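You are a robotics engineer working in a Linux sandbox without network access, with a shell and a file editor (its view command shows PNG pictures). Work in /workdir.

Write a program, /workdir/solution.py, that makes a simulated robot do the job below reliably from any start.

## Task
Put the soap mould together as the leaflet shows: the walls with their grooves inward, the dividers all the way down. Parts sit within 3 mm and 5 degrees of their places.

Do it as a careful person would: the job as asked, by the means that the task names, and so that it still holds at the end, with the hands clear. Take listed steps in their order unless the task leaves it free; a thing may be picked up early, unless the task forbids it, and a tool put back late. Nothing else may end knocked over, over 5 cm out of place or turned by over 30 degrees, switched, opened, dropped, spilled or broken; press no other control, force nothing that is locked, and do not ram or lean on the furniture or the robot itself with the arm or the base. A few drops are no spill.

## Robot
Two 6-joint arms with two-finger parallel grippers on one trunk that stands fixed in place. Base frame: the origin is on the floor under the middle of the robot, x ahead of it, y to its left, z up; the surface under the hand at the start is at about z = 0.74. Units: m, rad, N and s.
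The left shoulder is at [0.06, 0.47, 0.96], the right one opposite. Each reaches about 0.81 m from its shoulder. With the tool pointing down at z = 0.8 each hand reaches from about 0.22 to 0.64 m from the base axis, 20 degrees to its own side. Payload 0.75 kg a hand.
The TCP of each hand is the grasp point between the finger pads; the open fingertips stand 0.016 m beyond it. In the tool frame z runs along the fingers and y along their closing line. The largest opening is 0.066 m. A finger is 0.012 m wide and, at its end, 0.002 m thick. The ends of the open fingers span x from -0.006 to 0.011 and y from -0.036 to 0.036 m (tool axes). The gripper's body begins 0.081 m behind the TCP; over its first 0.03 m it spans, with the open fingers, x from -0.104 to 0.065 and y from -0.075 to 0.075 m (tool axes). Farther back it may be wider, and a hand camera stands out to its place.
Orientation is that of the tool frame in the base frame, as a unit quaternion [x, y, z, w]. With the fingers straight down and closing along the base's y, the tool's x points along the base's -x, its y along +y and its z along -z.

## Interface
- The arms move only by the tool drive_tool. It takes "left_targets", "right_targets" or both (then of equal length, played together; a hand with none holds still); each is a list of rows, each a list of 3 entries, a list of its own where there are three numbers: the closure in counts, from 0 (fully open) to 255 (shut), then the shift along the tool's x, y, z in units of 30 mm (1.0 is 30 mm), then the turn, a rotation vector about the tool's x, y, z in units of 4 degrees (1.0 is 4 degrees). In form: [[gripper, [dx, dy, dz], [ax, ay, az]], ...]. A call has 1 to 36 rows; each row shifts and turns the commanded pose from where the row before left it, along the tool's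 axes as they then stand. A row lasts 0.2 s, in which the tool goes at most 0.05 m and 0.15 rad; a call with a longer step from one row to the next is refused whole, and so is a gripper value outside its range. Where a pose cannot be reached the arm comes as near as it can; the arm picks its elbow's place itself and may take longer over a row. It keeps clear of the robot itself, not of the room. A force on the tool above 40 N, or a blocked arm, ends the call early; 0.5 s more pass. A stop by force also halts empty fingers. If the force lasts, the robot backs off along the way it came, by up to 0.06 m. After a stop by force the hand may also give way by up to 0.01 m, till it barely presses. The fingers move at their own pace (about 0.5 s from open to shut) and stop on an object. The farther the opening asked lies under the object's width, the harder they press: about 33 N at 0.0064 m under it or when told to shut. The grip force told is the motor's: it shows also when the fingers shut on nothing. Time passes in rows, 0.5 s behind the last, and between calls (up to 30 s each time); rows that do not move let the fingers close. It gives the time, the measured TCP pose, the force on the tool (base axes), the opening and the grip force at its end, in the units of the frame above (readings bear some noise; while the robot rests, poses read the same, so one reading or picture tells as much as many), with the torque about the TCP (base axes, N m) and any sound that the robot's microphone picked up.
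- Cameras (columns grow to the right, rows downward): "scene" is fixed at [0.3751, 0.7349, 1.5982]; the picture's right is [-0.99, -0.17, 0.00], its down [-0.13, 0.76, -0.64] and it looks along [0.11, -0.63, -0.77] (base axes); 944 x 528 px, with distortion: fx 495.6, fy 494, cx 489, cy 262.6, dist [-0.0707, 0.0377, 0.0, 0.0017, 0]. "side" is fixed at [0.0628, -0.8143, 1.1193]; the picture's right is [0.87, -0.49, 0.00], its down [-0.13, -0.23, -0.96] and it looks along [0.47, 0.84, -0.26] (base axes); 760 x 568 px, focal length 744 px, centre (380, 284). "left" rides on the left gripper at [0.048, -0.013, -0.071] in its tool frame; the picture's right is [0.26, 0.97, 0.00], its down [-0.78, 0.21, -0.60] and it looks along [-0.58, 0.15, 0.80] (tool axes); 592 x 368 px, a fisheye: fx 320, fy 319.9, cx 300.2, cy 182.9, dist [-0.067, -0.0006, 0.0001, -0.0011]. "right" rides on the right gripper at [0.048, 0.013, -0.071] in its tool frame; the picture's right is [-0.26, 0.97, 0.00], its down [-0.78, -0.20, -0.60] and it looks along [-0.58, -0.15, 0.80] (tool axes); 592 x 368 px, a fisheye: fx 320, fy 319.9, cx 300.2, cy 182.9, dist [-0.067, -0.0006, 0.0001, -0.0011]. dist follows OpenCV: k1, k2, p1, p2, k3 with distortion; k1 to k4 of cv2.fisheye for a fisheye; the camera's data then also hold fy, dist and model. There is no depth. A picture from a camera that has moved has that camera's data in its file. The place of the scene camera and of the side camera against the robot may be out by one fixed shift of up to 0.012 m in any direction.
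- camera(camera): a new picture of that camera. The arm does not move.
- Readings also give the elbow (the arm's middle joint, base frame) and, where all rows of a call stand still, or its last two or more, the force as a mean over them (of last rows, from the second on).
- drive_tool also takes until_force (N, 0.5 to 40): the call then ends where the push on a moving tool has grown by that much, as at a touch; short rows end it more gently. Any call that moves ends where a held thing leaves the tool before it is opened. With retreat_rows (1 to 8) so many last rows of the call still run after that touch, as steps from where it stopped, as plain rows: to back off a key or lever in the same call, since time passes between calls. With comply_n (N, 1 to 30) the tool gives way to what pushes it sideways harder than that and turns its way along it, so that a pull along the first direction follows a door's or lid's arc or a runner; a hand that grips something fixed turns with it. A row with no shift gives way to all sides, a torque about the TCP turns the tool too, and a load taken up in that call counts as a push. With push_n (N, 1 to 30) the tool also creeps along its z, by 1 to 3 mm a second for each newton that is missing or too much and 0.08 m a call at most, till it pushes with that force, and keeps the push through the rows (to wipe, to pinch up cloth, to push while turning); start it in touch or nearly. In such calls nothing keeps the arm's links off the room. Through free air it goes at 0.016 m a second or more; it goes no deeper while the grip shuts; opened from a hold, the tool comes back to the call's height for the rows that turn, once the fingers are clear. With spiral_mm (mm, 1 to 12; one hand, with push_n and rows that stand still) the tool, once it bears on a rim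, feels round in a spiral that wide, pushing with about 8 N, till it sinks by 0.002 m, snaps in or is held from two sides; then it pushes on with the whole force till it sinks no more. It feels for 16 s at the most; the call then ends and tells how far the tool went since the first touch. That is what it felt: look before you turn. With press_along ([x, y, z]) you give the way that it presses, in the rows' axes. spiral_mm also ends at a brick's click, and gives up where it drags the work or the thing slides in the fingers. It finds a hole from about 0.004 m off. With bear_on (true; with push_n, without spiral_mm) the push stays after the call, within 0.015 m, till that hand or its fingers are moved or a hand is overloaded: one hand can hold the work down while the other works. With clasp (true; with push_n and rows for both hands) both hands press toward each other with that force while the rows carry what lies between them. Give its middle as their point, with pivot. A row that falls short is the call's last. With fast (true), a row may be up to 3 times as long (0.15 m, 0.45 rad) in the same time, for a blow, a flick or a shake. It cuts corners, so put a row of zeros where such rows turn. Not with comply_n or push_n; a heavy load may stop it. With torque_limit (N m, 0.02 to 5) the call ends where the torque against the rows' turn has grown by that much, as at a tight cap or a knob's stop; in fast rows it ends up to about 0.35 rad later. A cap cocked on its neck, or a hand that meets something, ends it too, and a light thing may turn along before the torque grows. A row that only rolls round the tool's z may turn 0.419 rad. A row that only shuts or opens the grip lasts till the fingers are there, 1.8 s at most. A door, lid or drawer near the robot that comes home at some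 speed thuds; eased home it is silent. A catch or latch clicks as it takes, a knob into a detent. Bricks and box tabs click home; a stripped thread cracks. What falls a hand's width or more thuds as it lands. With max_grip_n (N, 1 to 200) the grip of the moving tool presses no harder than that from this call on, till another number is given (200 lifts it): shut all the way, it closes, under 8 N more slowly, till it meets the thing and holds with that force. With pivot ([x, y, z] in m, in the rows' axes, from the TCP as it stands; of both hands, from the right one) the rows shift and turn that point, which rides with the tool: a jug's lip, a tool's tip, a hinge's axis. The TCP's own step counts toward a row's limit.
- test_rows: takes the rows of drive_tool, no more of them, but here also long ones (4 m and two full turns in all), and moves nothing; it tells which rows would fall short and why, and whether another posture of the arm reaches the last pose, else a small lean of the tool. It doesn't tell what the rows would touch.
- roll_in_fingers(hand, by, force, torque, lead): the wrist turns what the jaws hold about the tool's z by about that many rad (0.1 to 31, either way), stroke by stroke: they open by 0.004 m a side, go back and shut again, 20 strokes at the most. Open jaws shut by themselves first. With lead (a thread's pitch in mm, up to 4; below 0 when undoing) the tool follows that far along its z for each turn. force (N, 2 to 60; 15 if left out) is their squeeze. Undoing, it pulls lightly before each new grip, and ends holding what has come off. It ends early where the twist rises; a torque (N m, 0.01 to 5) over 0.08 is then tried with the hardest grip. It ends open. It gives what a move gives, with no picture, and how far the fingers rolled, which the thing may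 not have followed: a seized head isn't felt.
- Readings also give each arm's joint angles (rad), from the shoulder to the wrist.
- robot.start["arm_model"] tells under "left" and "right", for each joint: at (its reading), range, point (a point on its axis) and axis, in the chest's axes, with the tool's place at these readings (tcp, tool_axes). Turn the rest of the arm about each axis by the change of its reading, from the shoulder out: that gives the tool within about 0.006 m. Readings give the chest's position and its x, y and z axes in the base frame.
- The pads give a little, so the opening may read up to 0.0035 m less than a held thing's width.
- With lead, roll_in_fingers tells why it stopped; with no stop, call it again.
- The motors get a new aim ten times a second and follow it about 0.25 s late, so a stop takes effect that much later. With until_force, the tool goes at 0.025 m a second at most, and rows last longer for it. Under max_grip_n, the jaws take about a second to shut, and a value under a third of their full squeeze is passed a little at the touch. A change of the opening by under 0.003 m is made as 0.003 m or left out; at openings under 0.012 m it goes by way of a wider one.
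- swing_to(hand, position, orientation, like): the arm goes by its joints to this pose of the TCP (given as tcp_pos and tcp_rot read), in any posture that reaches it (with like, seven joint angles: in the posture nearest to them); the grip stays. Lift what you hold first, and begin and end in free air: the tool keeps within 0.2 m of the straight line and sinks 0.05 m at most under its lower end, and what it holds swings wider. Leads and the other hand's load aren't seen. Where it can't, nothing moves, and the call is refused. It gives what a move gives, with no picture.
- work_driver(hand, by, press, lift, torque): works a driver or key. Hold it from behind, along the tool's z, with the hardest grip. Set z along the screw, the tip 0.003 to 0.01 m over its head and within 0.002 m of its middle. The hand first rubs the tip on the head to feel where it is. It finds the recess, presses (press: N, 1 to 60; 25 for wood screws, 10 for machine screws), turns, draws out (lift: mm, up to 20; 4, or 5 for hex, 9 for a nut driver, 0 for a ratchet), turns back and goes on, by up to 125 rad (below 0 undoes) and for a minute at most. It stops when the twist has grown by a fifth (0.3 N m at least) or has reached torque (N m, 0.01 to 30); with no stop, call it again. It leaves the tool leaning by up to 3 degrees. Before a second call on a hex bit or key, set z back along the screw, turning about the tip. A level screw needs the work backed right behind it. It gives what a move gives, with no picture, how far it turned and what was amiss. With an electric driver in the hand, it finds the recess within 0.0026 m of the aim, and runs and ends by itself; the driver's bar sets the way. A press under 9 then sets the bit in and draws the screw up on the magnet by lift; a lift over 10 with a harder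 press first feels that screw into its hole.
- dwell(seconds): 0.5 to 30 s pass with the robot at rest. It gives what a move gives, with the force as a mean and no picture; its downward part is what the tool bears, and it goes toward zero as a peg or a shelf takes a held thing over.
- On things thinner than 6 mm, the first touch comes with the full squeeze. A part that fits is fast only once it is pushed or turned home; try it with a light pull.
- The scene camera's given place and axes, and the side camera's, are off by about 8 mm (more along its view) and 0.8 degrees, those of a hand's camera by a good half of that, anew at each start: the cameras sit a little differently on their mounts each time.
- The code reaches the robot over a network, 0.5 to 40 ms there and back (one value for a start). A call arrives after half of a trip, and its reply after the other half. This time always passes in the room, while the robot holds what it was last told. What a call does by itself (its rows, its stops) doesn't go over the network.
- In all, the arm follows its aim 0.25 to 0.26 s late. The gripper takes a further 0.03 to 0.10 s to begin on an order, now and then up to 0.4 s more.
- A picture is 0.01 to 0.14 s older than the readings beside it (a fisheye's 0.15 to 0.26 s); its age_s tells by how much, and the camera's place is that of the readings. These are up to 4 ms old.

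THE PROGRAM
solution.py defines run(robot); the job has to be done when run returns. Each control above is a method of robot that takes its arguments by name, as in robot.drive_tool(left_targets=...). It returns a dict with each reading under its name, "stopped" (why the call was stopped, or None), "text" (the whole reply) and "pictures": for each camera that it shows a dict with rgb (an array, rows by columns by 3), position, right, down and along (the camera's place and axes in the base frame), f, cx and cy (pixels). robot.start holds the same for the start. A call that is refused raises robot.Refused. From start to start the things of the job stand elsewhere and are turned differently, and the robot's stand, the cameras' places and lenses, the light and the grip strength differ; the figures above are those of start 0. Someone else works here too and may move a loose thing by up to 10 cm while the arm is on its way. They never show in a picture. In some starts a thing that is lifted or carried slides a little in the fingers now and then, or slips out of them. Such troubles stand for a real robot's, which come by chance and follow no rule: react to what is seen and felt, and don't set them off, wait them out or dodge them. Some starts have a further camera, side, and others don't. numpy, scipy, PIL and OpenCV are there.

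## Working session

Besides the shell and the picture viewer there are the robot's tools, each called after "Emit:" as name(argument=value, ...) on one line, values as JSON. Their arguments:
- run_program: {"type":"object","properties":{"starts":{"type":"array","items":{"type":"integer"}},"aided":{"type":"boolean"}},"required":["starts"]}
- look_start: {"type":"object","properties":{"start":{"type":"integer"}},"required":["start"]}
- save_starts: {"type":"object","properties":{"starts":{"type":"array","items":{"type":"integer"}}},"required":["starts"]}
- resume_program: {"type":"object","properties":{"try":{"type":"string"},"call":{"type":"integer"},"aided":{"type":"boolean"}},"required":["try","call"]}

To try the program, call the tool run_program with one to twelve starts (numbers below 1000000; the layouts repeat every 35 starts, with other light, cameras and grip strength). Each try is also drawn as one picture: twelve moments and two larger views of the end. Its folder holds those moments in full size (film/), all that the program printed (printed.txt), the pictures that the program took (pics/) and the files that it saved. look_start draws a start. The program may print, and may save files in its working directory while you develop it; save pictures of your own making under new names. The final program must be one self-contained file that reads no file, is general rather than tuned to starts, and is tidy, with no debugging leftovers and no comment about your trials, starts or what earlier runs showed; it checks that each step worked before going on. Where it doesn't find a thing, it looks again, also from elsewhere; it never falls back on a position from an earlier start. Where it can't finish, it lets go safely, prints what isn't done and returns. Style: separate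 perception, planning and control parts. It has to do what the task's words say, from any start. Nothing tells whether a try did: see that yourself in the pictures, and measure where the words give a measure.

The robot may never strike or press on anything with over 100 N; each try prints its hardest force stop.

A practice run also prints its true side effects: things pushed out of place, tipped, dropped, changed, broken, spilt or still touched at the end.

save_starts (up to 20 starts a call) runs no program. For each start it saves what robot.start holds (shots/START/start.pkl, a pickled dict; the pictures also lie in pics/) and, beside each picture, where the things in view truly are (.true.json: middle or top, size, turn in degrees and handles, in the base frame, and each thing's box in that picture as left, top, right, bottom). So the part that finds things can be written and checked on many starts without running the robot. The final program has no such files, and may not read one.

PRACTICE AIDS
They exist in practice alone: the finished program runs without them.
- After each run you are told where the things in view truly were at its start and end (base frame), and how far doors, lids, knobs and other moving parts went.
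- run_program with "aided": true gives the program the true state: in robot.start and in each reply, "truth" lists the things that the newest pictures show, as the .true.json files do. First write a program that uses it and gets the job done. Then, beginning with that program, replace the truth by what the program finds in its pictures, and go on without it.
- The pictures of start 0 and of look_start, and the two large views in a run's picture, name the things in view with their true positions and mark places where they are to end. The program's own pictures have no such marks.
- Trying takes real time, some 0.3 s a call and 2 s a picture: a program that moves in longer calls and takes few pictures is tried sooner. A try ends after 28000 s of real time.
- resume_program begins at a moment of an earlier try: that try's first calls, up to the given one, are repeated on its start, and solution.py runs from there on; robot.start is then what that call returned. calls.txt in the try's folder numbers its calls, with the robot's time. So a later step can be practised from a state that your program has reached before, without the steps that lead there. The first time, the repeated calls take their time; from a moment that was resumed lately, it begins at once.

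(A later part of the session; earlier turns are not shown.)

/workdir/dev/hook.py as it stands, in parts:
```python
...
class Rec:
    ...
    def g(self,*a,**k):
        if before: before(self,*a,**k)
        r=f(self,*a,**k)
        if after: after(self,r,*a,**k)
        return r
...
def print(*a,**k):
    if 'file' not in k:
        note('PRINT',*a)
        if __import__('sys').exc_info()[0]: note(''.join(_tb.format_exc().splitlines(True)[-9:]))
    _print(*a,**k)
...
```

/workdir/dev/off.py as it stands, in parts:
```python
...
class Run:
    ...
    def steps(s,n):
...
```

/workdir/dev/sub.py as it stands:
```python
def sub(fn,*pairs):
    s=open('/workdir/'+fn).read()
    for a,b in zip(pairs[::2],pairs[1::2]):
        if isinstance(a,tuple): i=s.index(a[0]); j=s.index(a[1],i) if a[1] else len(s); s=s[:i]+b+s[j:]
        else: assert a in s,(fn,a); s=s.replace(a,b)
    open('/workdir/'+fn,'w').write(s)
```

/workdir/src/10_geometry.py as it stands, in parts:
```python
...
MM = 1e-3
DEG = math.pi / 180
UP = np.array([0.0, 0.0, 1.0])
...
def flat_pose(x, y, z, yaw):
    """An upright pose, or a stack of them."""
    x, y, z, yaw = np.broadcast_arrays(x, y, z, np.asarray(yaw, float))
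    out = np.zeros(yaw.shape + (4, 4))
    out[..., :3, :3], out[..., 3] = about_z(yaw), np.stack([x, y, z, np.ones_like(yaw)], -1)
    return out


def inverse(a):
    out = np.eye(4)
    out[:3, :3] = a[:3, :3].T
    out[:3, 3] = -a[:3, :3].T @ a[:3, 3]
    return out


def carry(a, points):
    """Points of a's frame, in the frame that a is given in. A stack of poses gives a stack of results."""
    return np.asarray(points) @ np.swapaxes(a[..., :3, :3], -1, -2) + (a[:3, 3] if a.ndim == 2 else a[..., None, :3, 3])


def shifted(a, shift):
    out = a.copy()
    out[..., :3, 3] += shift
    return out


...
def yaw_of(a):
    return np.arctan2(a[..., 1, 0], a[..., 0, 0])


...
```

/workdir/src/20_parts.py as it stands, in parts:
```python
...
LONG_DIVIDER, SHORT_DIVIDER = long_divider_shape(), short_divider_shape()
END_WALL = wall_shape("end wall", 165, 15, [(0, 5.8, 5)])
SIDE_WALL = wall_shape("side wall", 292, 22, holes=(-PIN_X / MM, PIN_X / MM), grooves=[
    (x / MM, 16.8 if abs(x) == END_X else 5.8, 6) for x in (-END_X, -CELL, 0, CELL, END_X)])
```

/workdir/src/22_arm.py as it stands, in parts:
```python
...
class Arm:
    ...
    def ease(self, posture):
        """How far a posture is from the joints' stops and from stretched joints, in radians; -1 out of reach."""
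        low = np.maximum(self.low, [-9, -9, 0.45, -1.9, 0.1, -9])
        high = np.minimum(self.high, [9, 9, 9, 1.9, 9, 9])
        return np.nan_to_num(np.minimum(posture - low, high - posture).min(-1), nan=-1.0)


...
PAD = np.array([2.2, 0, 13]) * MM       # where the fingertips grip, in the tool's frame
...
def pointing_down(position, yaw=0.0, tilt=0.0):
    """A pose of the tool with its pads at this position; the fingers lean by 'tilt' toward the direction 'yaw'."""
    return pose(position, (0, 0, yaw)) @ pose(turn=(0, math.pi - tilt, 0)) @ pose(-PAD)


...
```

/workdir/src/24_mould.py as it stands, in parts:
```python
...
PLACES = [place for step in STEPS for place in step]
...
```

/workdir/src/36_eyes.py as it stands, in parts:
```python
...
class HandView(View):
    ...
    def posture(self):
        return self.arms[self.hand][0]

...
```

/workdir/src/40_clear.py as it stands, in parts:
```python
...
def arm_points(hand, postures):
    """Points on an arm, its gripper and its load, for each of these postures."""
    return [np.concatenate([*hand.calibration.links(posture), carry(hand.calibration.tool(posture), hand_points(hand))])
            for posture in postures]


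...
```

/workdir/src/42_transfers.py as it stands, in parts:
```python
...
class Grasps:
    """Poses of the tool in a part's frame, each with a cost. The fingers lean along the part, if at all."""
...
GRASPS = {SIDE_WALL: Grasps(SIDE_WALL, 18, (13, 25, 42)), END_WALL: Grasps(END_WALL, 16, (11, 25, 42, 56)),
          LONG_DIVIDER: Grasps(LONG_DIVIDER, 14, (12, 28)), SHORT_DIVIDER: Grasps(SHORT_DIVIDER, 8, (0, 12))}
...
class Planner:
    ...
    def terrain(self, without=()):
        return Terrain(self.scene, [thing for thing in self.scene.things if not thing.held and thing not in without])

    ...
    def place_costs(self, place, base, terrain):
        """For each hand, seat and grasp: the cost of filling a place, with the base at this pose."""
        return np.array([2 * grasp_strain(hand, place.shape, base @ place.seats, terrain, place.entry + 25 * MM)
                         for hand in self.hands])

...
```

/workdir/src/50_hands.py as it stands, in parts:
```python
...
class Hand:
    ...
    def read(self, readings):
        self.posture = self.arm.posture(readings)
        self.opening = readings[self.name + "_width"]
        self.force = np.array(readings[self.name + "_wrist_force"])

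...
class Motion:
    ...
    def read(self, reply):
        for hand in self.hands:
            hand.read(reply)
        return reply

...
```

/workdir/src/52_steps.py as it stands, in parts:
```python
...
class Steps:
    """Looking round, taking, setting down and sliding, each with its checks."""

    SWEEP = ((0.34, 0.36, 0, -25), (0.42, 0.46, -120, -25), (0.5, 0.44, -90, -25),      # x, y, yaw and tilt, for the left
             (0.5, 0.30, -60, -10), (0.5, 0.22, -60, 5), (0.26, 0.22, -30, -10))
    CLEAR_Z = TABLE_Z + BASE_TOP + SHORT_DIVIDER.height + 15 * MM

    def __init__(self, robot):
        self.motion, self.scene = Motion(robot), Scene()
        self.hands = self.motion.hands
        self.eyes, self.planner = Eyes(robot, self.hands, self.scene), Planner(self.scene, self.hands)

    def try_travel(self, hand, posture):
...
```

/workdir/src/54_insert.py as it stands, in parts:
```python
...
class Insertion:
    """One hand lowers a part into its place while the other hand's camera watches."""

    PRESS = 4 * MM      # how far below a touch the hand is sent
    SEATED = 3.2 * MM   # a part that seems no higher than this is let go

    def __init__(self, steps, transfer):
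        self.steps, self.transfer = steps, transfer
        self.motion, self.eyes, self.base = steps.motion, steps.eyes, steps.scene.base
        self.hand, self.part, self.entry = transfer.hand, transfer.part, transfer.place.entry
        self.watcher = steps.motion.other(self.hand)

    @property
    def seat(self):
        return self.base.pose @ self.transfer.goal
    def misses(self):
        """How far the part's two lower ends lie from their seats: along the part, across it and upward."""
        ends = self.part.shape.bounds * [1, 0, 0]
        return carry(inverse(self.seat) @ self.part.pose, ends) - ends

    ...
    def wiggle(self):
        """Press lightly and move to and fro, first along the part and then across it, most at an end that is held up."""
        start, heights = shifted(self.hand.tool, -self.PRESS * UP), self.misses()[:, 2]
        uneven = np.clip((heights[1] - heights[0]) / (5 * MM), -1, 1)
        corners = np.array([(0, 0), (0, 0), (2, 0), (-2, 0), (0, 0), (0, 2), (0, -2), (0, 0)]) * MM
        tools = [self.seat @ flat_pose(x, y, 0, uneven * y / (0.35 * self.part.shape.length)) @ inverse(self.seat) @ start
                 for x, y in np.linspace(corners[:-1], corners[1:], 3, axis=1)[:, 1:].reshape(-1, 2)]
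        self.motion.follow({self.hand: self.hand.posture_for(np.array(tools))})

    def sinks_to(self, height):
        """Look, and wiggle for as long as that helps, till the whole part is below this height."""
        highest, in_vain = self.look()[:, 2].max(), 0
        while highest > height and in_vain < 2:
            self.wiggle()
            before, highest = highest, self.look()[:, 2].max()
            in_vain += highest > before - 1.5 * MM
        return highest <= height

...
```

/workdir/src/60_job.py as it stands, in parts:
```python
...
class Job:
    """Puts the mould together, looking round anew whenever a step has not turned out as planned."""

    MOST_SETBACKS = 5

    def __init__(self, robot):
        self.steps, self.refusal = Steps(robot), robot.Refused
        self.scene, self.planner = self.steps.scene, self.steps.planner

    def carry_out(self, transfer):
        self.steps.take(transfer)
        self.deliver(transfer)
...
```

```bash
cd /workdir; cat src/40_clear.py src/42_transfers.py src/44_station.py src/46_sights.py
```

```text
# ============================================================================
# Planning: keeping clear of the things and of the other arm
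# ============================================================================

class Terrain:
    """The heights of all that stands on the table, with a narrow and with a wide margin."""

    BODY = np.concatenate(GRIPPER_POINTS)

    def __init__(self, scene, bodies):
        heights = grown(scene.tall, 8 * MM) + np.float32(TABLE_Z)
        heights[Ground.POINTS[..., 0] < PLATFORM_X] = PLATFORM_Z
        for body in bodies:
            for box in body.shape.boxes:
                corners = carry(body.pose, lattice(*box, 1.0))
                cells = Ground.outline(corners)
                heights[cells] = np.maximum(heights[cells], corners[:, 2].max())
        self.narrow, self.wide = grown(heights, 4 * MM), grown(heights, 12 * MM)

    @staticmethod
    def gap(heights, points):
        return (points[..., 2] - heights[Ground.cells(points)]).min(-1)

    def admits(self, tools, opening):
        """Whether the gripper fits at each of these poses, when it is moved with care."""
        blades = np.concatenate(fingers(FINGER_POINTS, opening))
        return (self.gap(self.narrow, carry(tools, blades)) > 1 * MM) & (self.gap(self.wide, carry(tools, self.BODY)) > 6 * MM)


def hand_points(hand, opening=None):
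    """The gripper and its load, in the tool's frame."""
    points = [Terrain.BODY, *fingers(FINGER_POINTS[::3], hand.opening if opening is None else opening)]
    if hand.load is not None:
        points.append(carry(hand.load.seat, lattice(*hand.load.shape.bounds, 15 * MM)))
    return np.concatenate(points)


def arm_points(hand, postures):
    """Points on an arm, its gripper and its load, for each of these postures."""
    return [np.concatenate([*hand.calibration.links(posture), carry(hand.calibration.tool(posture), hand_points(hand))])
            for posture in postures]


def apart(points, others, distance=40 * MM):
    """Whether each of these point sets keeps its distance from all of the others."""
    tree = cKDTree(np.concatenate(others))
    return all(np.isinf(tree.query(some, distance_upper_bound=distance)[0]).all() for some in points)


def joint_line(start, end, step=0.06):
    """Postures from start to end, which slow down toward both."""
    count = math.ceil(np.max(np.abs(end - start) * [1, 1, 1, 0.7, 0.7, 0.7]) / step) + 1
    shares = np.arange(1, count + 1) / count
    return start + (shares - 0.1 * np.sin(2 * math.pi * shares))[:, None] * (end - start)


class Router:
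    """Ways for one hand through free air, while the other stands still."""

    def __init__(self, hand, other, terrain):
        self.hand, self.terrain = hand, terrain
        self.other = arm_points(other, [other.posture])
        self.points = hand_points(hand)
        self.checked = {}

    def clear(self, start, end):
        key = (start.tobytes(), end.tobytes())
        if key not in self.checked:
            line = joint_line(start, end, 0.03)
            tools = self.hand.calibration.tool(np.r_[[start], line])
            gaps = Terrain.gap(self.terrain.wide, carry(tools, self.points))
            from_ends = np.linalg.norm(tools[:, None, :3, 3] - tools[[0, -1], :3, 3], axis=2)
            wanted = np.minimum(25 * MM, (np.maximum(gaps[[0, -1]], [-np.inf, 4 * MM]) - 4 * MM + 0.25 * from_ends).min(1))
            self.checked[key] = (gaps >= wanted).all() and apart(arm_points(self.hand, line[::-2]), self.other, 30 * MM)
        return self.checked[key]

    def above(self, posture):
        """Postures that lie higher than this one, some also nearer to the shoulder."""
        tool = self.hand.calibration.tool(posture)
        inward = unit((self.hand.arm.shoulder - tool[:3, 3]) * [1, 1, 0])
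        tools = np.array([shifted(tool, up * UP + back * inward) for up, back in
                          ((0.03, 0), (0.07, 0), (0.07, 0.04), (0.13, 0.03), (0.13, 0.12), (0.2, 0.2))])
        postures = self.hand.calibration.posture(tools)
        return list(postures[self.hand.arm.ease(postures) > 0])

    def route(self, goal):
        """The postures of a clear way to the goal, or None."""
        start, home = self.hand.posture, self.hand.home
        ways = [[start, *first, *middle, *last, goal]
                for first in [[]] + [[posture] for posture in self.above(start)] for middle in ([], [home])
                for last in [[]] + [[posture] for posture in self.above(goal)]]
        ways.sort(key=lambda way: np.abs(np.diff(way, axis=0)).max(1).sum() + 0.1 * len(way))
        for way in ways:
            if all(self.clear(a, b) for a, b in zip(way, way[1:])):
                return np.concatenate([joint_line(a, b) for a, b in zip(way, way[1:])])
        return None
# ============================================================================
# Planning: which hand takes which part, and how
# ============================================================================

class Grasps:
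    """Poses of the tool in a part's frame, each with a cost. The fingers lean along the part, if at all."""

    def __init__(self, shape, depth, offsets):
        choices = list(itertools.product(offsets, (-1, 1), (0, math.pi), np.arange(-30, 36, 5) * DEG))
        self.poses = np.array([pointing_down((sign * offset * MM, 0, shape.height - depth * MM), yaw, tilt)
                               for offset, sign, yaw, tilt in choices])
        self.costs = np.array([(offset / 22) ** 2 + (tilt / (18 * DEG)) ** 2 for offset, _, _, tilt in choices])
        self.opening = shape.thickness + 16 * MM
        # A wall that is out of reach otherwise is taken from the side, so that it tips over a little in the grip.
        self.leans = np.array([0, -9, 9, -18, 18] if shape.colour == WALL else [0]) * DEG
        grip = pose((0, 0, shape.height - depth * MM))
        self.tipped = np.array([grip @ pose(turn=(lean, 0, 0)) @ inverse(grip) for lean in self.leans])


GRASPS = {SIDE_WALL: Grasps(SIDE_WALL, 18, (13, 25, 42)), END_WALL: Grasps(END_WALL, 16, (11, 25, 42, 56)),
          LONG_DIVIDER: Grasps(LONG_DIVIDER, 14, (12, 28)), SHORT_DIVIDER: Grasps(SHORT_DIVIDER, 8, (0, 12))}
HOVER = 70 * MM         # from how far above a grasp the hand looks, and how far it lifts


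def strain(hand, tools, lift):
    """A cost for each of these poses of the tool, which grows toward the end of the arm's range."""
    ease = np.minimum(*(hand.arm.ease(hand.calibration.posture(shifted(tools, up * UP))) for up in (0, lift)))
    return np.where(ease > 0.04, 0.25 / (np.maximum(ease, 0) + 0.05), np.inf)


def grasp_strain(hand, shape, poses, terrain=None, lift=HOVER):
    """The strain of each grasp, for a part at each of these poses."""
    tools = np.asarray(poses)[:, None] @ GRASPS[shape].poses
    costs = strain(hand, tools, lift)
    if terrain is not None:
        reached = np.isfinite(costs)
        costs[reached] = np.where(terrain.admits(tools[reached], GRASPS[shape].opening), costs[reached], np.inf)
    return costs


class Transfer:
    """A hand takes a part by a grasp to a goal: its seat in a place of the mould, or a pose on the table."""

    def __init__(self, cost, hand, part, grasp, lean, goal, place=None):
        self.cost, self.hand, self.part, self.goal, self.place = cost, hand, part, goal, place
        grasps = GRASPS[part.shape]
        self.grasp, self.tipped = grasps.poses[grasp], grasps.tipped[lean]
        self.opening = grasps.opening + 30 * MM * abs(grasps.leans[lean])


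class Planner:
    """Chooses the transfers."""

    DETOUR = 15.0       # the cost of setting a part down on the way

    def __init__(self, scene, hands):
        self.scene, self.hands = scene, hands

    def terrain(self, without=()):
        return Terrain(self.scene, [thing for thing in self.scene.things if not thing.held and thing not in without])

    def open_places(self):
        """The places that are still empty, step by step."""
        filled = [part.place for part in self.scene.parts]
        return [places for places in ([place for place in step if place not in filled] for step in STEPS) if places]

    def free_parts(self, shape):
        return [part for part in self.scene.parts if part.shape is shape and part.place is None]

    def pick_costs(self, part):
        """For each hand and grasp: the cost of taking a part from where it is, and the best lean for that."""
        terrain, grasps = self.terrain([part]), GRASPS[part.shape]
        costs = np.array([grasp_strain(hand, part.shape, part.pose @ grasps.tipped, terrain) for hand in self.hands])
        costs += grasps.costs + 60 * np.abs(grasps.leans)[:, None]
        return costs.min(1), costs.argmin(1)

    def place_costs(self, place, base, terrain):
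        """For each hand, seat and grasp: the cost of filling a place, with the base at this pose."""
        return np.array([2 * grasp_strain(hand, place.shape, base @ place.seats, terrain, place.entry + 25 * MM)
                         for hand in self.hands])

    def direct(self, part, place):
        picks, leans = self.pick_costs(part)
        costs = picks[:, None] + self.place_costs(place, self.scene.base.pose, self.terrain([part]))
        hand, seat, grasp = np.unravel_index(costs.argmin(), costs.shape)
        return Transfer(costs.min(), self.hands[hand], part, grasp, leans[hand, grasp], place.seats[seat], place)

    def spots(self, part, taken):
        """Poses on the table where a wall can stand with room round it."""
        taken = grown(np.uint8(taken | ~self.scene.floor), 24 * MM) > 0
        x, y, yaw = np.meshgrid(np.arange(0.24, 0.63, 0.035), np.arange(-0.56, 0.57, 0.04), np.arange(8) * math.pi / 4)
        poses = flat_pose(x.ravel(), y.ravel(), TABLE_Z, yaw.ravel())
        return poses[~taken[Ground.cells(carry(poses, lattice(*part.shape.bounds, 20 * MM)))].any(1)]

    def aside(self, part, places, base, keep_free=False):
        """The transfer of a wall to a spot on the table from which it goes best into one of these places."""
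        terrain, grasps, (picks, leans) = self.terrain([part]), GRASPS[part.shape], self.pick_costs(part)
        ends = np.min([self.place_costs(place, base, Terrain(self.scene, ())) for place in places], axis=(0, 2))

        def costs_via(spots, terrain):
            there = np.array([grasp_strain(hand, part.shape, spots, terrain) for hand in self.hands])
            onward = (there + (grasps.costs + ends)[:, None]).min((0, 2))
            return picks[:, None] + there + onward[:, None]

        spots = self.spots(part, (terrain.narrow > TABLE_Z + 1 * MM) | keep_free)
        if not len(spots):
            raise Trouble(f"there is no room to set a {part} down")
        spots = spots[np.argsort(costs_via(spots, None).min((0, 2)))[:40]]
        costs = costs_via(spots, terrain)
        hand, spot, grasp = np.unravel_index(costs.argmin(), costs.shape)
        return Transfer(costs.min(), self.hands[hand], part, grasp, leans[hand, grasp], spots[spot])

    def onward(self, hand):
        """The transfer for a part that is in the hand already."""
        part, terrain, grasps = hand.load, self.terrain(), GRASPS[hand.load.shape]
        grasp = np.linalg.norm([difference(one, inverse(part.seat)) * [1, 1, 1, 0.1, 0.1, 0.1] for one in grasps.poses], axis=1).argmin()
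        options = [Transfer(cost, hand, part, grasp, 0, seat, place) for place in self.open_places()[0] if place.shape is part.shape
                   for seat, cost in zip(place.seats, self.place_costs(place, self.scene.base.pose, terrain)[self.hands.index(hand), :, grasp])]
        if part.shape.colour == WALL:
            spots = self.spots(part, terrain.narrow > TABLE_Z + 1 * MM)
            costs = strain(hand, spots @ grasps.poses[grasp], HOVER) + 2 * self.DETOUR
            options += [Transfer(costs[k], hand, part, grasp, 0, spots[k]) for k in np.argsort(costs)[:1]]
        best = min(options, key=lambda transfer: transfer.cost, default=None)
        if best is None or np.isinf(best.cost):
            raise Trouble(f"the {hand.name} hand cannot bring the {part} anywhere")
        return best

    def next_transfer(self):
        """The transfer that best begins what is left of the present step."""
        places = self.open_places()[0]
        parts = self.free_parts(places[0].shape)
        table = {(part, place): self.direct(part, place) for part in parts for place in places}
        limit = 2 * self.DETOUR if places[0].shape.colour == WALL else 1e6
        pairs = min(([table[pair] for pair in zip(order, places)] for order in itertools.permutations(parts)),
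                    key=lambda transfers: sum(min(transfer.cost, limit) for transfer in transfers))
        best = min(pairs, key=lambda transfer: transfer.cost)
        if best.cost > self.DETOUR and best.part.shape.colour == WALL:
            for pair in pairs:
                detour = self.aside(pair.part, [pair.place], self.scene.base.pose)
                if detour.cost + self.DETOUR / 3 < best.cost:
                    return detour
        if np.isinf(best.cost):
            raise Trouble(f"no hand can bring a {best.part} to its place")
        return best
# ============================================================================
# Planning: sliding the base to where both hands reach all of it
# ============================================================================

def base_at(ways):
    """Poses of the base for rows of (x, y, yaw)."""
    return flat_pose(ways[..., 0], ways[..., 1], TABLE_Z, ways[..., 2])


class Slide:
    """A way for the base, and the walls that stand in it."""

    def __init__(self, poses, obstacles, cost):
        self.poses, self.obstacles, self.cost = poses, obstacles, cost

    def swept(self, base):
        return np.any([Ground.outline(base.corners(where), 8 * MM) for where in self.poses], 0)


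class Stations:
    """Chooses where the base is to stand and how it gets there."""

    NEAR_EDGE = 0.198
    ROOM = 16 * MM
    OUTLINE = lattice(BASE.bounds[0], BASE.bounds[1] * [1, 1, 0], 14 * MM)

    def __init__(self, planner):
        self.planner, self.scene = planner, planner.scene
        rim = self.OUTLINE[(np.abs(self.OUTLINE[:, :2]) > BASE.bounds[1, :2] - 1e-6).any(1)]
        self.rim = np.unique(rim, axis=0)
        self.bare = Terrain(self.scene, ())
        self.picks = {shape: self.pick_costs(shape) for shape in GRASPS}
        self.rows, self.costs = self.candidates()

    def pick_costs(self, shape):
        """For each hand and grasp: the cost of getting the parts of a shape, walls also by way of the table."""
        parts = self.planner.free_parts(shape)
        costs = np.array([self.planner.pick_costs(part)[0] for part in parts] or [np.zeros((2, 1))])
        if shape.colour == PLASTIC:
            return costs.max(0)
        detour = np.where(costs.min(2, keepdims=True) < Planner.DETOUR, Planner.DETOUR / 3, Planner.DETOUR)
        return np.minimum(costs, GRASPS[shape].costs + detour).mean(0)

    def cost(self, base):
        """How awkward it is to fill the empty places with the base at this pose."""
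        return sum((self.picks[place.shape][:, None] + self.planner.place_costs(place, base, self.bare)).min()
                   for step in self.planner.open_places() for place in step)

    def candidates(self):
        """Rows of (x, y, yaw) near the robot, and their costs."""
        rows = []
        for y, yaw in itertools.product(np.arange(0.02, 0.075, 0.01), np.array([-6, 0, 6, 90]) * DEG):
            rows.append((self.NEAR_EDGE - (self.rim @ about_z(yaw)[0]).min(), y, yaw))
        costs = np.array([self.cost(base_at(np.array(row))) for row in rows])
        best = np.argsort(costs)[:(costs < costs.min() + 4).sum()]
        return np.array(rows)[best], costs[best]

    def well_placed(self):
        return self.cost(self.scene.base.pose) < self.costs.min(initial=np.inf) + 4.5

    def distances(self):
        """Maps of the distance from what must stay, and from each wall that stands on the table."""
        scene = self.scene
        walls = [thing for thing in scene.standing() if thing.shape.colour == WALL]
        fixed = (scene.tall > 0) | (Ground.POINTS[..., 0] < self.NEAR_EDGE - self.ROOM - Ground.STEP)
        for thing in scene.group(scene.rack):
            fixed |= Ground.outline(thing.corners())
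        return walls, [ndimage.distance_transform_edt(~cells) * Ground.STEP
                       for cells in [fixed] + [Ground.outline(wall.corners()) for wall in walls]]

    def ways(self, start, end):
        """The straight way, and ways that do all their turning at one spot: each as four corners."""
        ways = [np.linspace(start, end, 4)]
        for x, y in itertools.product(np.arange(0.31, 0.56, 0.03), np.arange(-0.15, 0.16, 0.03)):
            ways.append([start, (x, y, start[2]), (x, y, end[2]), end])
        return np.array(ways)

    def best_slide(self):
        """The best way to a good station; its obstacles have to be set aside first."""
        start = np.r_[self.scene.base.pose[:2, 3], yaw_of(self.scene.base.pose)]
        walls, distances = self.distances()
        wanted = [min(self.ROOM, chart[Ground.cells(carry(base_at(start), self.rim))].min() - 3 * MM) for chart in distances]
        best = Slide(None, [], np.inf)
        for station, cost in zip(self.rows, self.costs):
            if cost > best.cost:
                break
            corners = self.ways(start, np.r_[station[:2], start[2] + wrap(station[2] - start[2], math.pi)])
            rows = np.linspace(corners[:, :-1], corners[:, 1:], 10, axis=2).reshape(len(corners), -1, 3)
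            cells = Ground.cells(carry(base_at(rows), self.rim))
            gaps = np.array([chart[cells].min(2) for chart in distances])
            blocked = gaps.min(2) < np.array(wanted)[:, None]
            lengths = (np.linalg.norm(np.diff(corners, axis=1) * [1, 1, 0.2], axis=2)).sum(1)
            tight = np.where(blocked[..., None], 0, np.maximum(30 * MM - gaps, 0))[1:].sum(0).mean(1)
            costs = np.where(blocked[0], np.inf, cost + 4 * blocked.sum(0) + 10 * lengths + 100 * tight)
            way = costs.argmin()
            if costs[way] < best.cost:
                steps = [np.linspace(a, b, 2 + int(np.linalg.norm((b - a) * [1, 1, 0.2]) / (12 * MM)))[1:]
                         for a, b in zip(corners[way], corners[way, 1:]) if np.abs(b - a).max() > 1e-3]
                best = Slide(base_at(np.concatenate([[start]] + steps)),
                             [wall for wall, hit in zip(walls, blocked[1:, way]) if hit], costs[way])
        if best.poses is None:
            raise Trouble("the base cannot be slid within reach")
        return best


class PinGrasps:
    """Chooses how the two hands hold the base by its pins along a way."""

    OPENING = 28 * MM
    CHOICES = list(itertools.product(range(4), np.arange(24) * 15 * DEG, np.array([0, 12, 24, 33]) * DEG))
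    POSES = np.array([pointing_down(PINS[pin] - 10 * MM * UP, yaw, tilt) for pin, yaw, tilt in CHOICES])

    def __init__(self, planner):
        self.hands, self.terrain = planner.hands, planner.terrain([planner.scene.base])

    def options(self, hand, poses):
        """For each grasp: how many of the poses it can follow, and its cost up to each of them."""
        tools = poses[None] @ self.POSES[:, None]
        costs = strain(hand, tools, HOVER / 2)
        costs[:, 0] = strain(hand, tools[:, 0], HOVER)
        costs += np.array([(tilt / (30 * DEG)) ** 2 for _, _, tilt in self.CHOICES])[:, None]
        # A pin creeps out of the fingers unless it is drawn along their closing line.
        across = (np.diff(tools[..., :3, 3], axis=1) * unit(np.cross(tools[:, 1:, :3, 1], UP))).sum(2)
        costs[:, 1:] += (np.abs(across).cumsum(1) / (40 * MM)) ** 2
        roll = hand.calibration.posture(tools)[..., 5]
        costs[:, 1:][np.abs(np.diff(roll)) > 1] = np.inf
        reached = np.isfinite(np.maximum.accumulate(costs, 1))
        costs[reached] = np.where(self.terrain.admits(tools[reached], self.OPENING), costs[reached], np.inf)
        return np.maximum.accumulate(costs, 1)

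    def best(self, poses):
        """The grasps of both hands, and the first part of the way, which they can follow."""
        left, right = (self.options(hand, poses) for hand in self.hands)
        wrists = carry(self.POSES, [[0, 0, -0.12]])[:, 0]
        crowding = (0.25 / (np.linalg.norm(wrists[:, None] - wrists, axis=2) + 1e-3)) ** 6
        for end in [*range(len(poses) - 1, 2, -2), min(2, len(poses) - 1)]:
            costs = left[:, end, None] + right[:, end] + crowding
            for pair in np.argsort(costs, axis=None)[:120:3]:
                grasps = self.POSES[list(np.unravel_index(pair, costs.shape))]
                if costs.flat[pair] < 9 and self.keep_apart(grasps, poses[:end + 1]):
                    return dict(zip(self.hands, grasps)), poses[:end + 1]
        raise Trouble("the hands cannot both hold the base")

    def keep_apart(self, grasps, poses):
        for where in poses[::-4]:
            a, b = (arm_points(hand, [hand.calibration.posture(where @ grasp)]) for hand, grasp in zip(self.hands, grasps))
            if not apart(a, b, 50 * MM):
                return False
        return True
# ============================================================================
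# Planning: from where the idle hand watches
# ============================================================================

def sight_poses(hand, lens, target):
    """Poses of the tool from which its camera has the target in the part of the picture that the fingers leave free."""
    ray = lens.rays(np.array([lens.centre[0], 0.26 * lens.height]))
    across = unit(np.cross([0, 1, 0], ray))
    to_camera = np.array([across, np.cross(ray, across), ray])
    x, y, _ = target - hand.arm.shoulder
    poses = []
    for turn, dip, distance, roll in itertools.product(
            np.arange(-4, 5) * 22 * DEG, np.array([28, 41, 54]) * DEG, (0.2, 0.26, 0.33), np.arange(4) * math.pi / 2):
        camera = np.eye(4)
        camera[:3, :3] = about_z(math.atan2(y, x) + turn) @ about_y(math.pi / 2 + dip) @ about_z(roll)
        camera[:3, 3] = target - distance * camera[:3, 2]
        camera[:3, :3] = camera[:3, :3] @ to_camera
        poses.append(camera @ inverse(hand.calibration.mount))
    return np.array(poses)


class Sights:
    """Ranks the postures from which one hand can watch the other put a part into the mould."""

    TOLERANCE = np.array([2.0, 2.0, 2.5]) * MM
    TRIED = 45

    def __init__(self, planner, eyes, watcher, transfer):
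        self.scene, self.eyes, self.watcher, self.worker = planner.scene, eyes, watcher, transfer.hand
        self.terrain, self.part, self.place = planner.terrain(), transfer.part, transfer.place
        self.seat = self.scene.base.pose @ transfer.goal
        self.postures = [self.worker.calibration.posture(shifted(self.seat, up * UP) @ inverse(self.part.seat))
                         for up in (self.place.entry + 3 * MM, 0, self.place.entry + 25 * MM)]

    def reachable(self):
        hand, lens = self.watcher, self.eyes.latest[self.watcher].lens
        tools = sight_poses(hand, lens, self.seat[:3, 3] + 45 * MM * UP)
        postures = hand.calibration.posture(tools)
        gaps = Terrain.gap(self.terrain.wide, carry(tools, hand_points(hand, FULL_OPENING)))
        postures = postures[(hand.arm.ease(postures) > 0.12) & (gaps > 25 * MM)]
        worker = arm_points(self.worker, self.postures)
        postures = [posture for posture in postures if apart(arm_points(hand, [posture]), worker, 50 * MM)]
        return [postures[k] for k in np.random.default_rng(0).permutation(len(postures))[:self.TRIED]]

    def doubt(self, posture):
        """How uncertain the ends of the part would be against the base, as seen from here."""
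        arms = {self.watcher: (posture, FULL_OPENING), self.worker: (self.postures[0], self.worker.opening)}
        view = HandView(self.watcher, copy.copy(self.eyes.latest[self.watcher]), arms)
        view.reset()
        part, mould = Body(shifted(self.seat, (self.place.entry + 3 * MM) * UP), self.part.shape), self.scene.group(self.scene.base)
        fit = Fit([view], [part] + mould, [view.tie(), grip_tie(None, part, part.pose)] + resting_ties(mould))
        fit.edges = [Edges(view, fit.bodies, step=2 * Edges.STEP)]
        fit.information = fit.equations(1.0, assume_seen=True)[0]
        spread = fit.spread(part, self.scene.base, part.shape.bounds * [1, 0, 0]) / self.TOLERANCE
        along = np.abs(self.seat[:3, 0] @ self.scene.base.pose[:3, :3])
        return np.linalg.norm(spread * (1 + 1.5 * along))

    def ranked(self):
        return sorted(self.reachable(), key=self.doubt)
```

```bash
cd /workdir; cat dev/hook.py dev/off.py dev/sum.py dev/n.sh dev/build.sh dev/sub.py; ls runs | tail -30; du -sh runs
```

```text
# ---- development harness ----
import pickle as _pickle, traceback as _tb, time as _time, os as _os
np.set_printoptions(precision=2, suppress=True, linewidth=200)
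_F=[None]; _R=[None]; _N=[0]
def note(*a): print('[%d]'%(len(_R[0].log)-1),*a,file=_F[0],flush=True)
class Rec:
    def __init__(s, robot):
        s.r=robot; s.log=[('start',{},robot.start)]; s.Refused=robot.Refused; s.start=robot.start
    def __getattr__(s,n):
        def f(**k):
            o=getattr(s.r,n)(**k); s.log.append((n,k,o))
            if o.get('stopped'): note('STOPPED',o['stopped'])
            for l in o['text'].split('\n'):
                if 'sound' in l.lower() or 'hear' in l.lower(): note('SOUND',l[:200])
            return o
        return f
    def save(s): _pickle.dump(s.log,open('log.pkl','wb'))
def _draw(view,edges,scale=1.5):
    im=cv2.resize(view.picture.rgb.astype(np.uint8),None,fx=scale,fy=scale,interpolation=cv2.INTER_CUBIC)
    b=cv2.resize(view.picture.blind,im.shape[1::-1])>0; im[b]=im[b]//4*3+np.array([0,0,40],np.uint8)
    if edges is not None and len(edges):
        miss,sure=edges.misses(1.0); uv=view.project(edges.world())
        for p,m,s in zip(uv,miss,sure):
            cv2.circle(im,tuple(np.rint(((p+.5)*scale-.5)*16).astype(int)),14,(0,0,255) if s>.4 and abs(m)<1.2 else (255,0,255),-1,cv2.LINE_AA,4)
    return im
def _wrap(cls,name,before=None,after=None):
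    f=getattr(cls,name)
    def g(self,*a,**k):
        if before: before(self,*a,**k)
        r=f(self,*a,**k)
        if after: after(self,r,*a,**k)
        return r
    setattr(cls,name,g)
_LAST=[None]
_wrap(Fit,'solve_warily',after=lambda s,r,*a,**k:_LAST.__setitem__(0,s))
_wrap(Fit,'solve',after=lambda s,r,*a,**k:_LAST.__setitem__(0,s))
_look0=Eyes.look
def _look(self,hands,wanted,*a,**k):
    try: return _look0(self,hands,wanted,*a,**k)
    finally:
        f=_LAST[0]; n=len(_R[0].log)-1
        cv2.imwrite('look%03d.jpg'%n,np.hstack([_draw(v,e) for v,e in zip(f.views,f.edges)])[:,:,::-1],[cv2.IMWRITE_JPEG_QUALITY,92])
        note('  look',' '.join('%s %d/%d'%(str(t)[:5],*f.support(self.scene.group(t))) for t in wanted),'corr',' '.join('%s%s'%(h.name[0],np.round(h.correction[:3]*1000,1)) for h in hands))
Eyes.look=_look
def _desc(t): return '%s %s %s c%.1f off%.0f tilt%.0f lean%.0f'%(t.hand.name,t.part,PLACES.index(t.place) if t.place else 'ASIDE %s'%t.goal[:2,3],t.cost,carry(t.grasp,PAD)[0]*1000,math.asin(t.grasp[0,2])/DEG,math.asin(t.tipped[2,1])/DEG)
_wrap(Steps,'take',before=lambda s,t:note('TAKE',_desc(t)),after=lambda s,r,t:note('  taken w%.1f'%(t.hand.opening*1000),'grip',(inverse(t.part.seat)-t.grasp)[:3,3]*1000))
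_wrap(Steps,'slide_base',before=lambda s,g,w:note('SLIDE',w[0][:2,3],'%.0f'%(yaw_of(w[0])/DEG),'->',w[-1][:2,3],'%.0f'%(yaw_of(w[-1])/DEG)),after=lambda s,r,g,w:note('  slid, off by',(s.scene.base.pose-w[-1])[:2,3]*1000,'%.1f'%(wrap(yaw_of(s.scene.base.pose)-yaw_of(w[-1]))/DEG)))
_wrap(Steps,'close_in',after=lambda s,r,T,w:note('  closed in',*[difference(w.pose@g,h.tool)[:3]@(w.pose@g)[:3,:3]*1000 for h,g in T.items()]))
_wrap(Steps,'look_round',before=lambda s:note('LOOK ROUND'))
def _il(s,r,*a):
    g=difference(inverse(s.part.seat),s.transfer.grasp); f=_LAST[0]; sp=f.spread(s.part,s.base,s.part.shape.bounds*[1,0,0]).max(0)
    note('    miss x%.1f y%.1f,%.1f z%.1f,%.1f'%(r[0,0]*1000,*(r[:,1]*1000),*((r[:,2]-s.entry)*1000)),'roll%.1f'%(math.asin((inverse(s.seat)@s.part.pose)[2,1])/DEG),'grip',np.round(g[:3]*1000,1),np.round(g[3:]/DEG,1),'sd',sp*1000,'F',np.round(s.hand.force))
_wrap(Insertion,'look',after=_il)
_wrap(Insertion,'run',after=lambda s,r:note('  PLACED',np.round(s.misses()*1000,1).tolist()))
_reach0=Motion.reach
def _reach(self,goals,*a,**k):
    L={h:[] for h in goals}; f0=self.follow
    def f(paths,**k):
        f0(paths,**k)
        for h in paths: L[h].append(np.round(difference(h.tool,goals[h])[:3]*1000,1).tolist()); _Q.append((h.name,h.load and h.load.shape.name,h.posture,h.aim,paths[h][-1],h.ways,h.lags.copy()))
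    self.follow=f
    try: _reach0(self,goals,*a,**k)
    finally: del self.follow
    for h in L: note('      reach',h.name[0],str(L[h]).replace(' ',''))
_Q=[]
Motion.reach=_reach
_wrap(Insertion,'wiggle',before=lambda s:note('    WIGGLE'))
_wrap(Insertion,'draw_out',before=lambda s:note('    DRAW OUT'))
_print=print
def print(*a,**k):
    if 'file' not in k:
        note('PRINT',*a)
        if __import__('sys').exc_info()[0]: note(''.join(_tb.format_exc().splitlines(True)[-9:]))
    _print(*a,**k)
_run0=run
def run(robot):
    _R[0]=r=Rec(robot); _F[0]=open('notes.txt','w'); t0=_time.time()
    try: _run0(r)
    except Exception as e: note('EXC',_tb.format_exc()); print('EXC',repr(e))
    finally:
        note('real %.0f s, cpu %.0f s'%(_time.time()-t0,_time.process_time())); r.save(); _pickle.dump(_Q,open('lags.pkl','wb'))
def _state(eyes):
    sc=eyes.scene; T=sc.things; H=eyes.hands
    def car(t): return None if t.carrier is None else ('h',H.index(t.carrier)) if t.carrier in H else ('t',T.index(t.carrier))
    return dict(things=[dict(pose=t.pose.copy(),carrier=car(t),seat=None if t.seat is None else t.seat.copy(),place=PLACES.index(t.place) if t.place else None,**{k:v for k,v in vars(t).items() if isinstance(v,(bool,int,float))}) for t in T],
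        hands=[dict(offsets=h.calibration.offsets.copy(),mount=h.calibration.mount.copy(),correction=h.correction.copy(),aim=h.aim.copy(),lags=h.lags.copy(),ways=h.ways.copy(),closure=h.closure,cast=eyes.latest[h].cast if h in eyes.latest else None) for h in H],
        calibrated=eyes.calibrated,floor=np.packbits(sc.floor),tall=np.uint8(sc.tall*800))
_S={}
_wrap(Eyes,'look',before=lambda s,hands,wanted,*a,**k:_S.__setitem__(len(_R[0].log)+len(hands),dict(_state(s),kind='look',lookers=[s.hands.index(h) for h in hands],wanted=[s.scene.things.index(t) for t in wanted])))
_wrap(Eyes,'survey',before=lambda s,views,*a,**k:_S.__setitem__(len(_R[0].log)-1,dict(_state(s),kind='survey',count=len(views))))
_run1=run
def run(robot):
    try: _run1(robot)
    finally: _pickle.dump(_S,open('states.pkl','wb'))
# offline access to logged tries, with the present sources
import glob,pickle,sys,os
for _f in sorted(glob.glob('/workdir/src/*.py')): exec(compile(open(_f).read(),_f,'exec'))
np.set_printoptions(precision=2,suppress=True,linewidth=200)
_h=open('/workdir/dev/hook.py').read(); exec(_h[_h.index('def _draw'):_h.index('def _wrap')])
class Fake:
    class Refused(Exception): pass
    def __init__(s,L,n): s.L=L; s.n=n; s.start=L[0][2]
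    def __getattr__(s,name):
        def f(**k):
            s.n+=1; assert s.L[s.n][0]==name,(s.n,name,s.L[s.n][0]); return s.L[s.n][2]
        return f
class Run:
    def __init__(s,name):
        if name.isdigit(): name=os.path.basename(sorted(glob.glob('/workdir/runs/*_start'+name))[-1])
        s.name=name; s.dir='/workdir/runs/'+name; s.L=pickle.load(open(s.dir+'/log.pkl','rb')); s.S=pickle.load(open(s.dir+'/states.pkl','rb'))
    def steps(s,n):
        S=s.S[n]; r=Fake(s.L,n); st=Steps(r); sc=st.scene
        for t,d in zip(sc.things,S['things']):
            vars(t).update({k:copy.copy(v) for k,v in d.items()}); c=d['carrier']
            t.carrier=None if c is None else st.hands[c[1]] if c[0]=='h' else sc.things[c[1]]
            if c and c[0]=='h': t.carrier.load=t
            t.place=None if d['place'] is None else PLACES[d['place']]
            if t.place: t.seat=min(t.place.seats,key=lambda q:np.abs(q-t.seat).sum())
        m=max(i for i in range(n+1) if 'left_tcp_pos' in s.L[i][2])
        for h,d in zip(st.hands,S['hands']):
            h.calibration.offsets,h.calibration.mount=d['offsets'].copy(),d['mount'].copy()
            for k in('correction','aim','lags','ways','closure'): setattr(h,k,copy.copy(d[k]))
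            h.read(s.L[m][2])
            if d['cast'] is not None: st.eyes.latest[h]=Picture(s.L[0][2]['pictures'][h.name],d['cast'])
        st.eyes.calibrated=S['calibrated']; sc.floor=np.unpackbits(S['floor']).reshape(-1)[:sc.floor.size].reshape(sc.floor.shape)>0; sc.tall=np.float32(S['tall'])/800
        st.robot=r; return st
    def look(s,n):
        """steps, lookers, wanted: ready for eyes.look"""
        st=s.steps(n); S=s.S[n]; st.robot.n=n-len(S['lookers'])-1
        return st,[st.hands[i] for i in S['lookers']],[st.scene.things[i] for i in S['wanted']]
    def survey(s,n):
        """steps, views"""
        st=s.steps(n); views=[]; k=n
        while len(views)<s.S[n]['count']:
            if s.L[k][0]=='dwell':
                c=[]
                while s.L[k+1+len(c)][0]=='camera': c.append(st.hands[s.L[k+1+len(c)][1]['camera']=='right'])
                views=[(k,c)]*len(c)+views
            k-=1
        out=[]
        for k in sorted({k for k,_ in views}):
            st.robot.n=k-1; out+=st.eyes.views(dict(views)[k])
        m=max(i for i in range(n+1) if 'left_tcp_pos' in s.L[i][2]); st.motion.read(s.L[m][2])
        return st,out
    def truth(s,n):
        while 'truth' not in s.L[n][2]: n-=1
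        return s.L[n][2]['truth']
def show(fit,name='m',scale=1.2,cols=2,views=None):
    T=[_draw(v,e,scale) for v,e in zip(fit.views,fit.edges) if views is None or v in views]
    while len(T)%cols: T.append(T[0]*0)
    cv2.imwrite('/workdir/v/%s.png'%name,np.vstack([np.hstack(T[i:i+cols]) for i in range(0,len(T),cols)])[:,:,::-1])
import sys,glob,re
for d in sorted(glob.glob('runs/%s_*'%sys.argv[1]),key=lambda d:int(d.split('start')[1])):
    out=[]
    for l in open(d+'/notes.txt'):
        m=re.match(r'\[(\d+)\] +(\S+) ?(.*)',l)
        if not m: continue
        n,k,r=m.groups()
        if k=='TAKE': w=r.split(); out.append(' %s:%s%s%s'%(n,w[0][0],w[1][:2],w[3][0]))
        elif k=='SLIDE': out.append(' %s:SL'%n)
        elif k=='WIGGLE': out.append('w')
        elif k=='DRAW': out.append('D')
        elif k=='PLACED': out.append('+')
        elif k in('PRINT','EXC','SOUND'): out.append(' <%s %s>'%(n,r.replace('Setback: ','')[:70]))
        elif k=='real': out.append(' | '+r)
    print(d[5:],''.join(out))
#!/bin/bash
# n.sh START [grep pattern]
d=$(ls -d /workdir/runs/*_start$1 | tail -1); echo $d
if [ -n "$2" ]; then grep -E "$2" $d/notes.txt; else grep -vE '^ ' $d/notes.txt; fi
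#!/bin/bash
# build.sh [extra files]: joins the sources into solution.py
cd /workdir; python3 - "$@" <<'PY'
import glob,sys
parts=[open(f).read().strip('\n') for f in sorted(glob.glob('src/*.py'))+sys.argv[1:]]
open('solution.py','w').write('\n\n\n'.join(parts)+'\n')
PY
python3 -c "import solution" && wc -l solution.py
def sub(fn,*pairs):
    s=open('/workdir/'+fn).read()
    for a,b in zip(pairs[::2],pairs[1::2]):
        if isinstance(a,tuple): i=s.index(a[0]); j=s.index(a[1],i) if a[1] else len(s); s=s[:i]+b+s[j:]
        else: assert a in s,(fn,a); s=s.replace(a,b)
    open('/workdir/'+fn,'w').write(s)
009_start76
009_start77
009_start78
009_start79
009_start80
009_start81
010_start0
011_start0
012_start0
013_start0
014_start0
015_start0
016_start1
016_start2
016_start3
016_start4
016_start5
016_start6
017_start10
017_start11
017_start12
017_start13
017_start14
017_start15
017_start16
017_start17
017_start18
017_start7
017_start8
017_start9
5.3G	runs
```

```bash
cd /workdir; git init -q . 2>/dev/null; printf 'runs\nshots\npics\nv\nstart0\n__pycache__\n' > .gitignore; git add -A >/dev/null; git -c user.name=a -c user.email=a@b commit -qm "state before recovery work"; python3 - <<'EOF'
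exec(open('/workdir/dev/sub.py').read())
sub('src/54_insert.py',
'''        start, heights = shifted(self.hand.tool, -self.PRESS * UP), self.misses()[:, 2]
''','''        off, heights = inverse(self.seat) @ self.part.pose, self.misses()[:, 2]
        start = flat_pose(*-off[:2, 3], -self.PRESS, -yaw_of(off)) @ inverse(self.seat) @ self.hand.tool
''',
'''(0.35 * self.part.shape.length)) @ inverse(self.seat) @ start''','''(0.35 * self.part.shape.length)) @ start''',
'''        while highest > height and in_vain < 2:
''','''        while highest > height and in_vain < 2 and np.abs(self.misses()[:, :2]).max() < self.ASTRAY:
''',
'''    SEATED = 3.2 * MM   # a part that seems no higher than this is let go
''','''    SEATED = 3.2 * MM   # a part that seems no higher than this is let go
    ASTRAY = 3.5 * MM   # a part that has come down this far beside its seat is lifted again
''')
sub('src/42_transfers.py',
'''GRASPS = {SIDE_WALL: Grasps(SIDE_WALL, 18, (13, 25, 42)), END_WALL: Grasps(END_WALL, 16, (11, 25, 42, 56)),
          LONG_DIVIDER: Grasps(LONG_DIVIDER, 14, (12, 28)), SHORT_DIVIDER: Grasps(SHORT_DIVIDER, 8, (0, 12))}''',
'''GRASPS = {SIDE_WALL: Grasps(SIDE_WALL, 20, (13, 25, 42)), END_WALL: Grasps(END_WALL, 20, (11, 25, 42, 56)),
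          LONG_DIVIDER: Grasps(LONG_DIVIDER, 19, (13, 28)), SHORT_DIVIDER: Grasps(SHORT_DIVIDER, 18, (14, 18, 22))}''')
sub('src/52_steps.py',
'''             (0.5, 0.30, -60, -10), (0.5, 0.22, -60, 5), (0.26, 0.22, -30, -10))''',
'''             (0.5, 0.30, -60, -10), (0.5, 0.22, -60, 5), (0.42, 0.12, -85, 18), (0.33, 0.13, -60, 22), (0.26, 0.22, -30, -10))''')
sub('src/60_job.py','MOST_SETBACKS = 5','MOST_SETBACKS = 3')
EOF
cat dev/p1.py | head -30; cat > dev/q1.py <<'EOF'
exec(open('/workdir/dev/off.py').read())
r=Run('017_start7'); n=max(r.S); st=r.steps(n)
l,rr=st.hands
prev=[h.home for h in st.hands]
for x,y,yaw,tilt in st.SWEEP:
    P=[h.calibration.posture(pointing_down((x,h.arm.side*y,1.05),h.arm.side*yaw*DEG,tilt*DEG)) for h in st.hands]
    d=9
    for s in np.linspace(0,1,8):
        A=[arm_points(h,[a+s*(b-a)])[0] for h,a,b in zip(st.hands,prev,P)]
        d=min(d,cKDTree(A[0]).query(A[1])[0].min())
    print(x,y,yaw,tilt,[round(float(h.arm.ease(p)),2) for h,p in zip(st.hands,P)],'gap %.3f'%d); prev=P
sc=st.scene
for pl in PLACES[4:]:
    part=[p for p in sc.parts if p.place is pl][0]
    others=[p for p in sc.parts if p.place and PLACES.index(p.place)>4 and pl is PLACES[4]]
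    c=st.planner.place_costs(pl,sc.base.pose,st.planner.terrain([part]+others))+GRASPS[pl.shape].costs
    for h in range(2):
        k=np.unravel_index(c[h].argmin(),c[h].shape); g=GRASPS[pl.shape].poses[k[1]]
        print(pl.shape.name,h,'%.1f'%c[h].min(),np.isfinite(c[h]).sum(),carry(g,PAD)*1000,math.asin(g[0,2])/DEG)
EOF
python3 dev/q1.py
```

```text
exec(open('dev/pre.py').read())
def scene_for(s):
    start=pickle.load(open(f'shots/{s}/start.pkl','rb')); hands=[Hand(n,start) for n in ('left','right')]
    T=truth(s); sc=Scene(); used=[]
    for th in sc.things:
        c=[t for t in T if KIND.get(t['name']) is th.shape and t not in used]
        if th.shape is RACK:
            L=tpose([t for t in T if t['name']=='long divider'][0]); S=np.mean([tpose(t)[:3,3] for t in T if t['name']=='short divider'],0)
            d=S-L[:3,3]; sc.put(th,flat_pose(*(L[:2,3]+d[:2]*0.75),TABLE_Z,math.atan2(d[1],d[0])))
        elif th.carrier is None: used.append(c[0]); th.pose=tpose(c[0])
    x,y=np.moveaxis(Ground.POINTS,-1,0); sc.floor=(x>0.19)&(x<1.02)&(np.abs(y)<0.64)
    # leaflet from the scene camera
    p=start['pictures']['scene']; pic=Picture(p); v=View(pic,Body(pic.told),np.eye(4)); col,tr=Ground.seen_at(v,0.0)
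    white=np.uint8((col[...,PLASTIC]+col[...,BOARD]+col[...,WALL]>0.5)&(x>0.6)&(x<0.98)&(np.abs(y)<0.5))
    for th in sc.things: white[Ground.outline(th.corners(),20*MM)]=0
    white=cv2.morphologyEx(cv2.morphologyEx(white,cv2.MORPH_CLOSE,np.ones((3,3))),cv2.MORPH_OPEN,np.ones((19,19)))
    sc.floor&=white==0; sc.tall=np.float32(white*np.minimum(0.02+2.5*Ground.STEP*white.cumsum(0),0.29))
    for h in hands: h.posture=h.home.copy()
    return sc,hands
def sketch(sc,im=None,col=None):
    if im is None: im=np.dstack([np.uint8(60*sc.floor+sc.tall*500)]*3).copy()
    for th in sc.things: im[Ground.outline(th.corners())]=col or {WALL:(40,90,220),BOARD:(120,220,240),PLASTIC:(255,255,255)}[th.shape.colour]
    return im
def desc(t):
    g=t.grasp; return '%s %s%s c%.1f off%.0f tilt%.0f lean%.0f'%(t.hand.name[0],str(t.part)[:5],'' if t.place else ' ASIDE',t.cost,carry(g,PAD)[0]*1000,math.asin(g[0,2])/DEG,math.asin(t.tipped[2,1])/DEG)
if __name__=='__main__':
  ims=[]
  for s in eval(sys.argv[1]):
    sc,hands=scene_for(s); P=Planner(sc,hands); t0=time.time(); im=sketch(sc); out=[]
    try:
0.34 0.36 0 -25 [0.22, 0.22] gap 0.570
0.42 0.46 -120 -25 [0.77, 0.77] gap 0.553
0.5 0.44 -90 -25 [0.43, 0.43] gap 0.546
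0.5 0.3 -60 -10 [0.2, 0.18] gap 0.336
0.5 0.22 -60 5 [0.38, 0.34] gap 0.240
0.42 0.12 -85 18 [0.69, 0.66] gap 0.096
0.33 0.13 -60 22 [1.02, 1.02] gap 0.091
0.26 0.22 -30 -10 [0.44, 0.44] gap 0.126
long divider 0 1.3 200 [13.   0.  25.2] 7.016709298534876e-15
long divider 1 2.2 110 [-13.    0.   25.2] 4.999999999999987bash: git: command not found
bash: git: command not found
Traceback (most recent call last):
  File "/workdir/dev/q1.py", line 14, in <module>
    part=[p for p in sc.parts if p.place is pl][0]
         ~~~~~~~~~~~~~~~~~~~~~~~~~~~~~~~~~~~~~~^^^
IndexError: list index out of range
```

```bash
cd /workdir; mkdir -p bak; cp -r src bak/src_a; python3 - <<'EOF'
exec(open('/workdir/dev/off.py').read())
r=Run('017_start7'); n=max(r.S); print(n,len(r.L),[(d['place'],d['carrier']) for d in r.S[n]['things']])
EOF
dev/n.sh 7 | tail -5 | cut -c1-200
```

```text
382 513 [(None, None), (None, None), (1, ('t', 0)), (0, ('t', 0)), (2, ('t', 0)), (3, ('t', 0)), (4, ('t', 0)), (None, ('t', 1)), (None, ('t', 1)), (None, ('t', 1))]
[503]   look short 118/131 base 957/1090 corr l[-0.4 -1.4  0.1] r[ 0.3  1.5 -1.2]
[503]     miss x-0.4 y0.4,-0.1 z-44.3,-44.4 roll-0.0 grip [-1.8 -0.2  3.7] [-0.9 -2.6 -0.8] sd [0.53 0.37 0.4 ] F [ 2.  2. 11.]
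[510]   look short 232/242 base 1591/1745 corr l[-0.2 -1.2  0.3] r[ 0.3  1.2 -0.8]
[510]   PLACED [[-0.6, -0.8, 0.3], [-0.6, -0.9, 0.3]]
[512] real 1095 s, cpu 54 s
```

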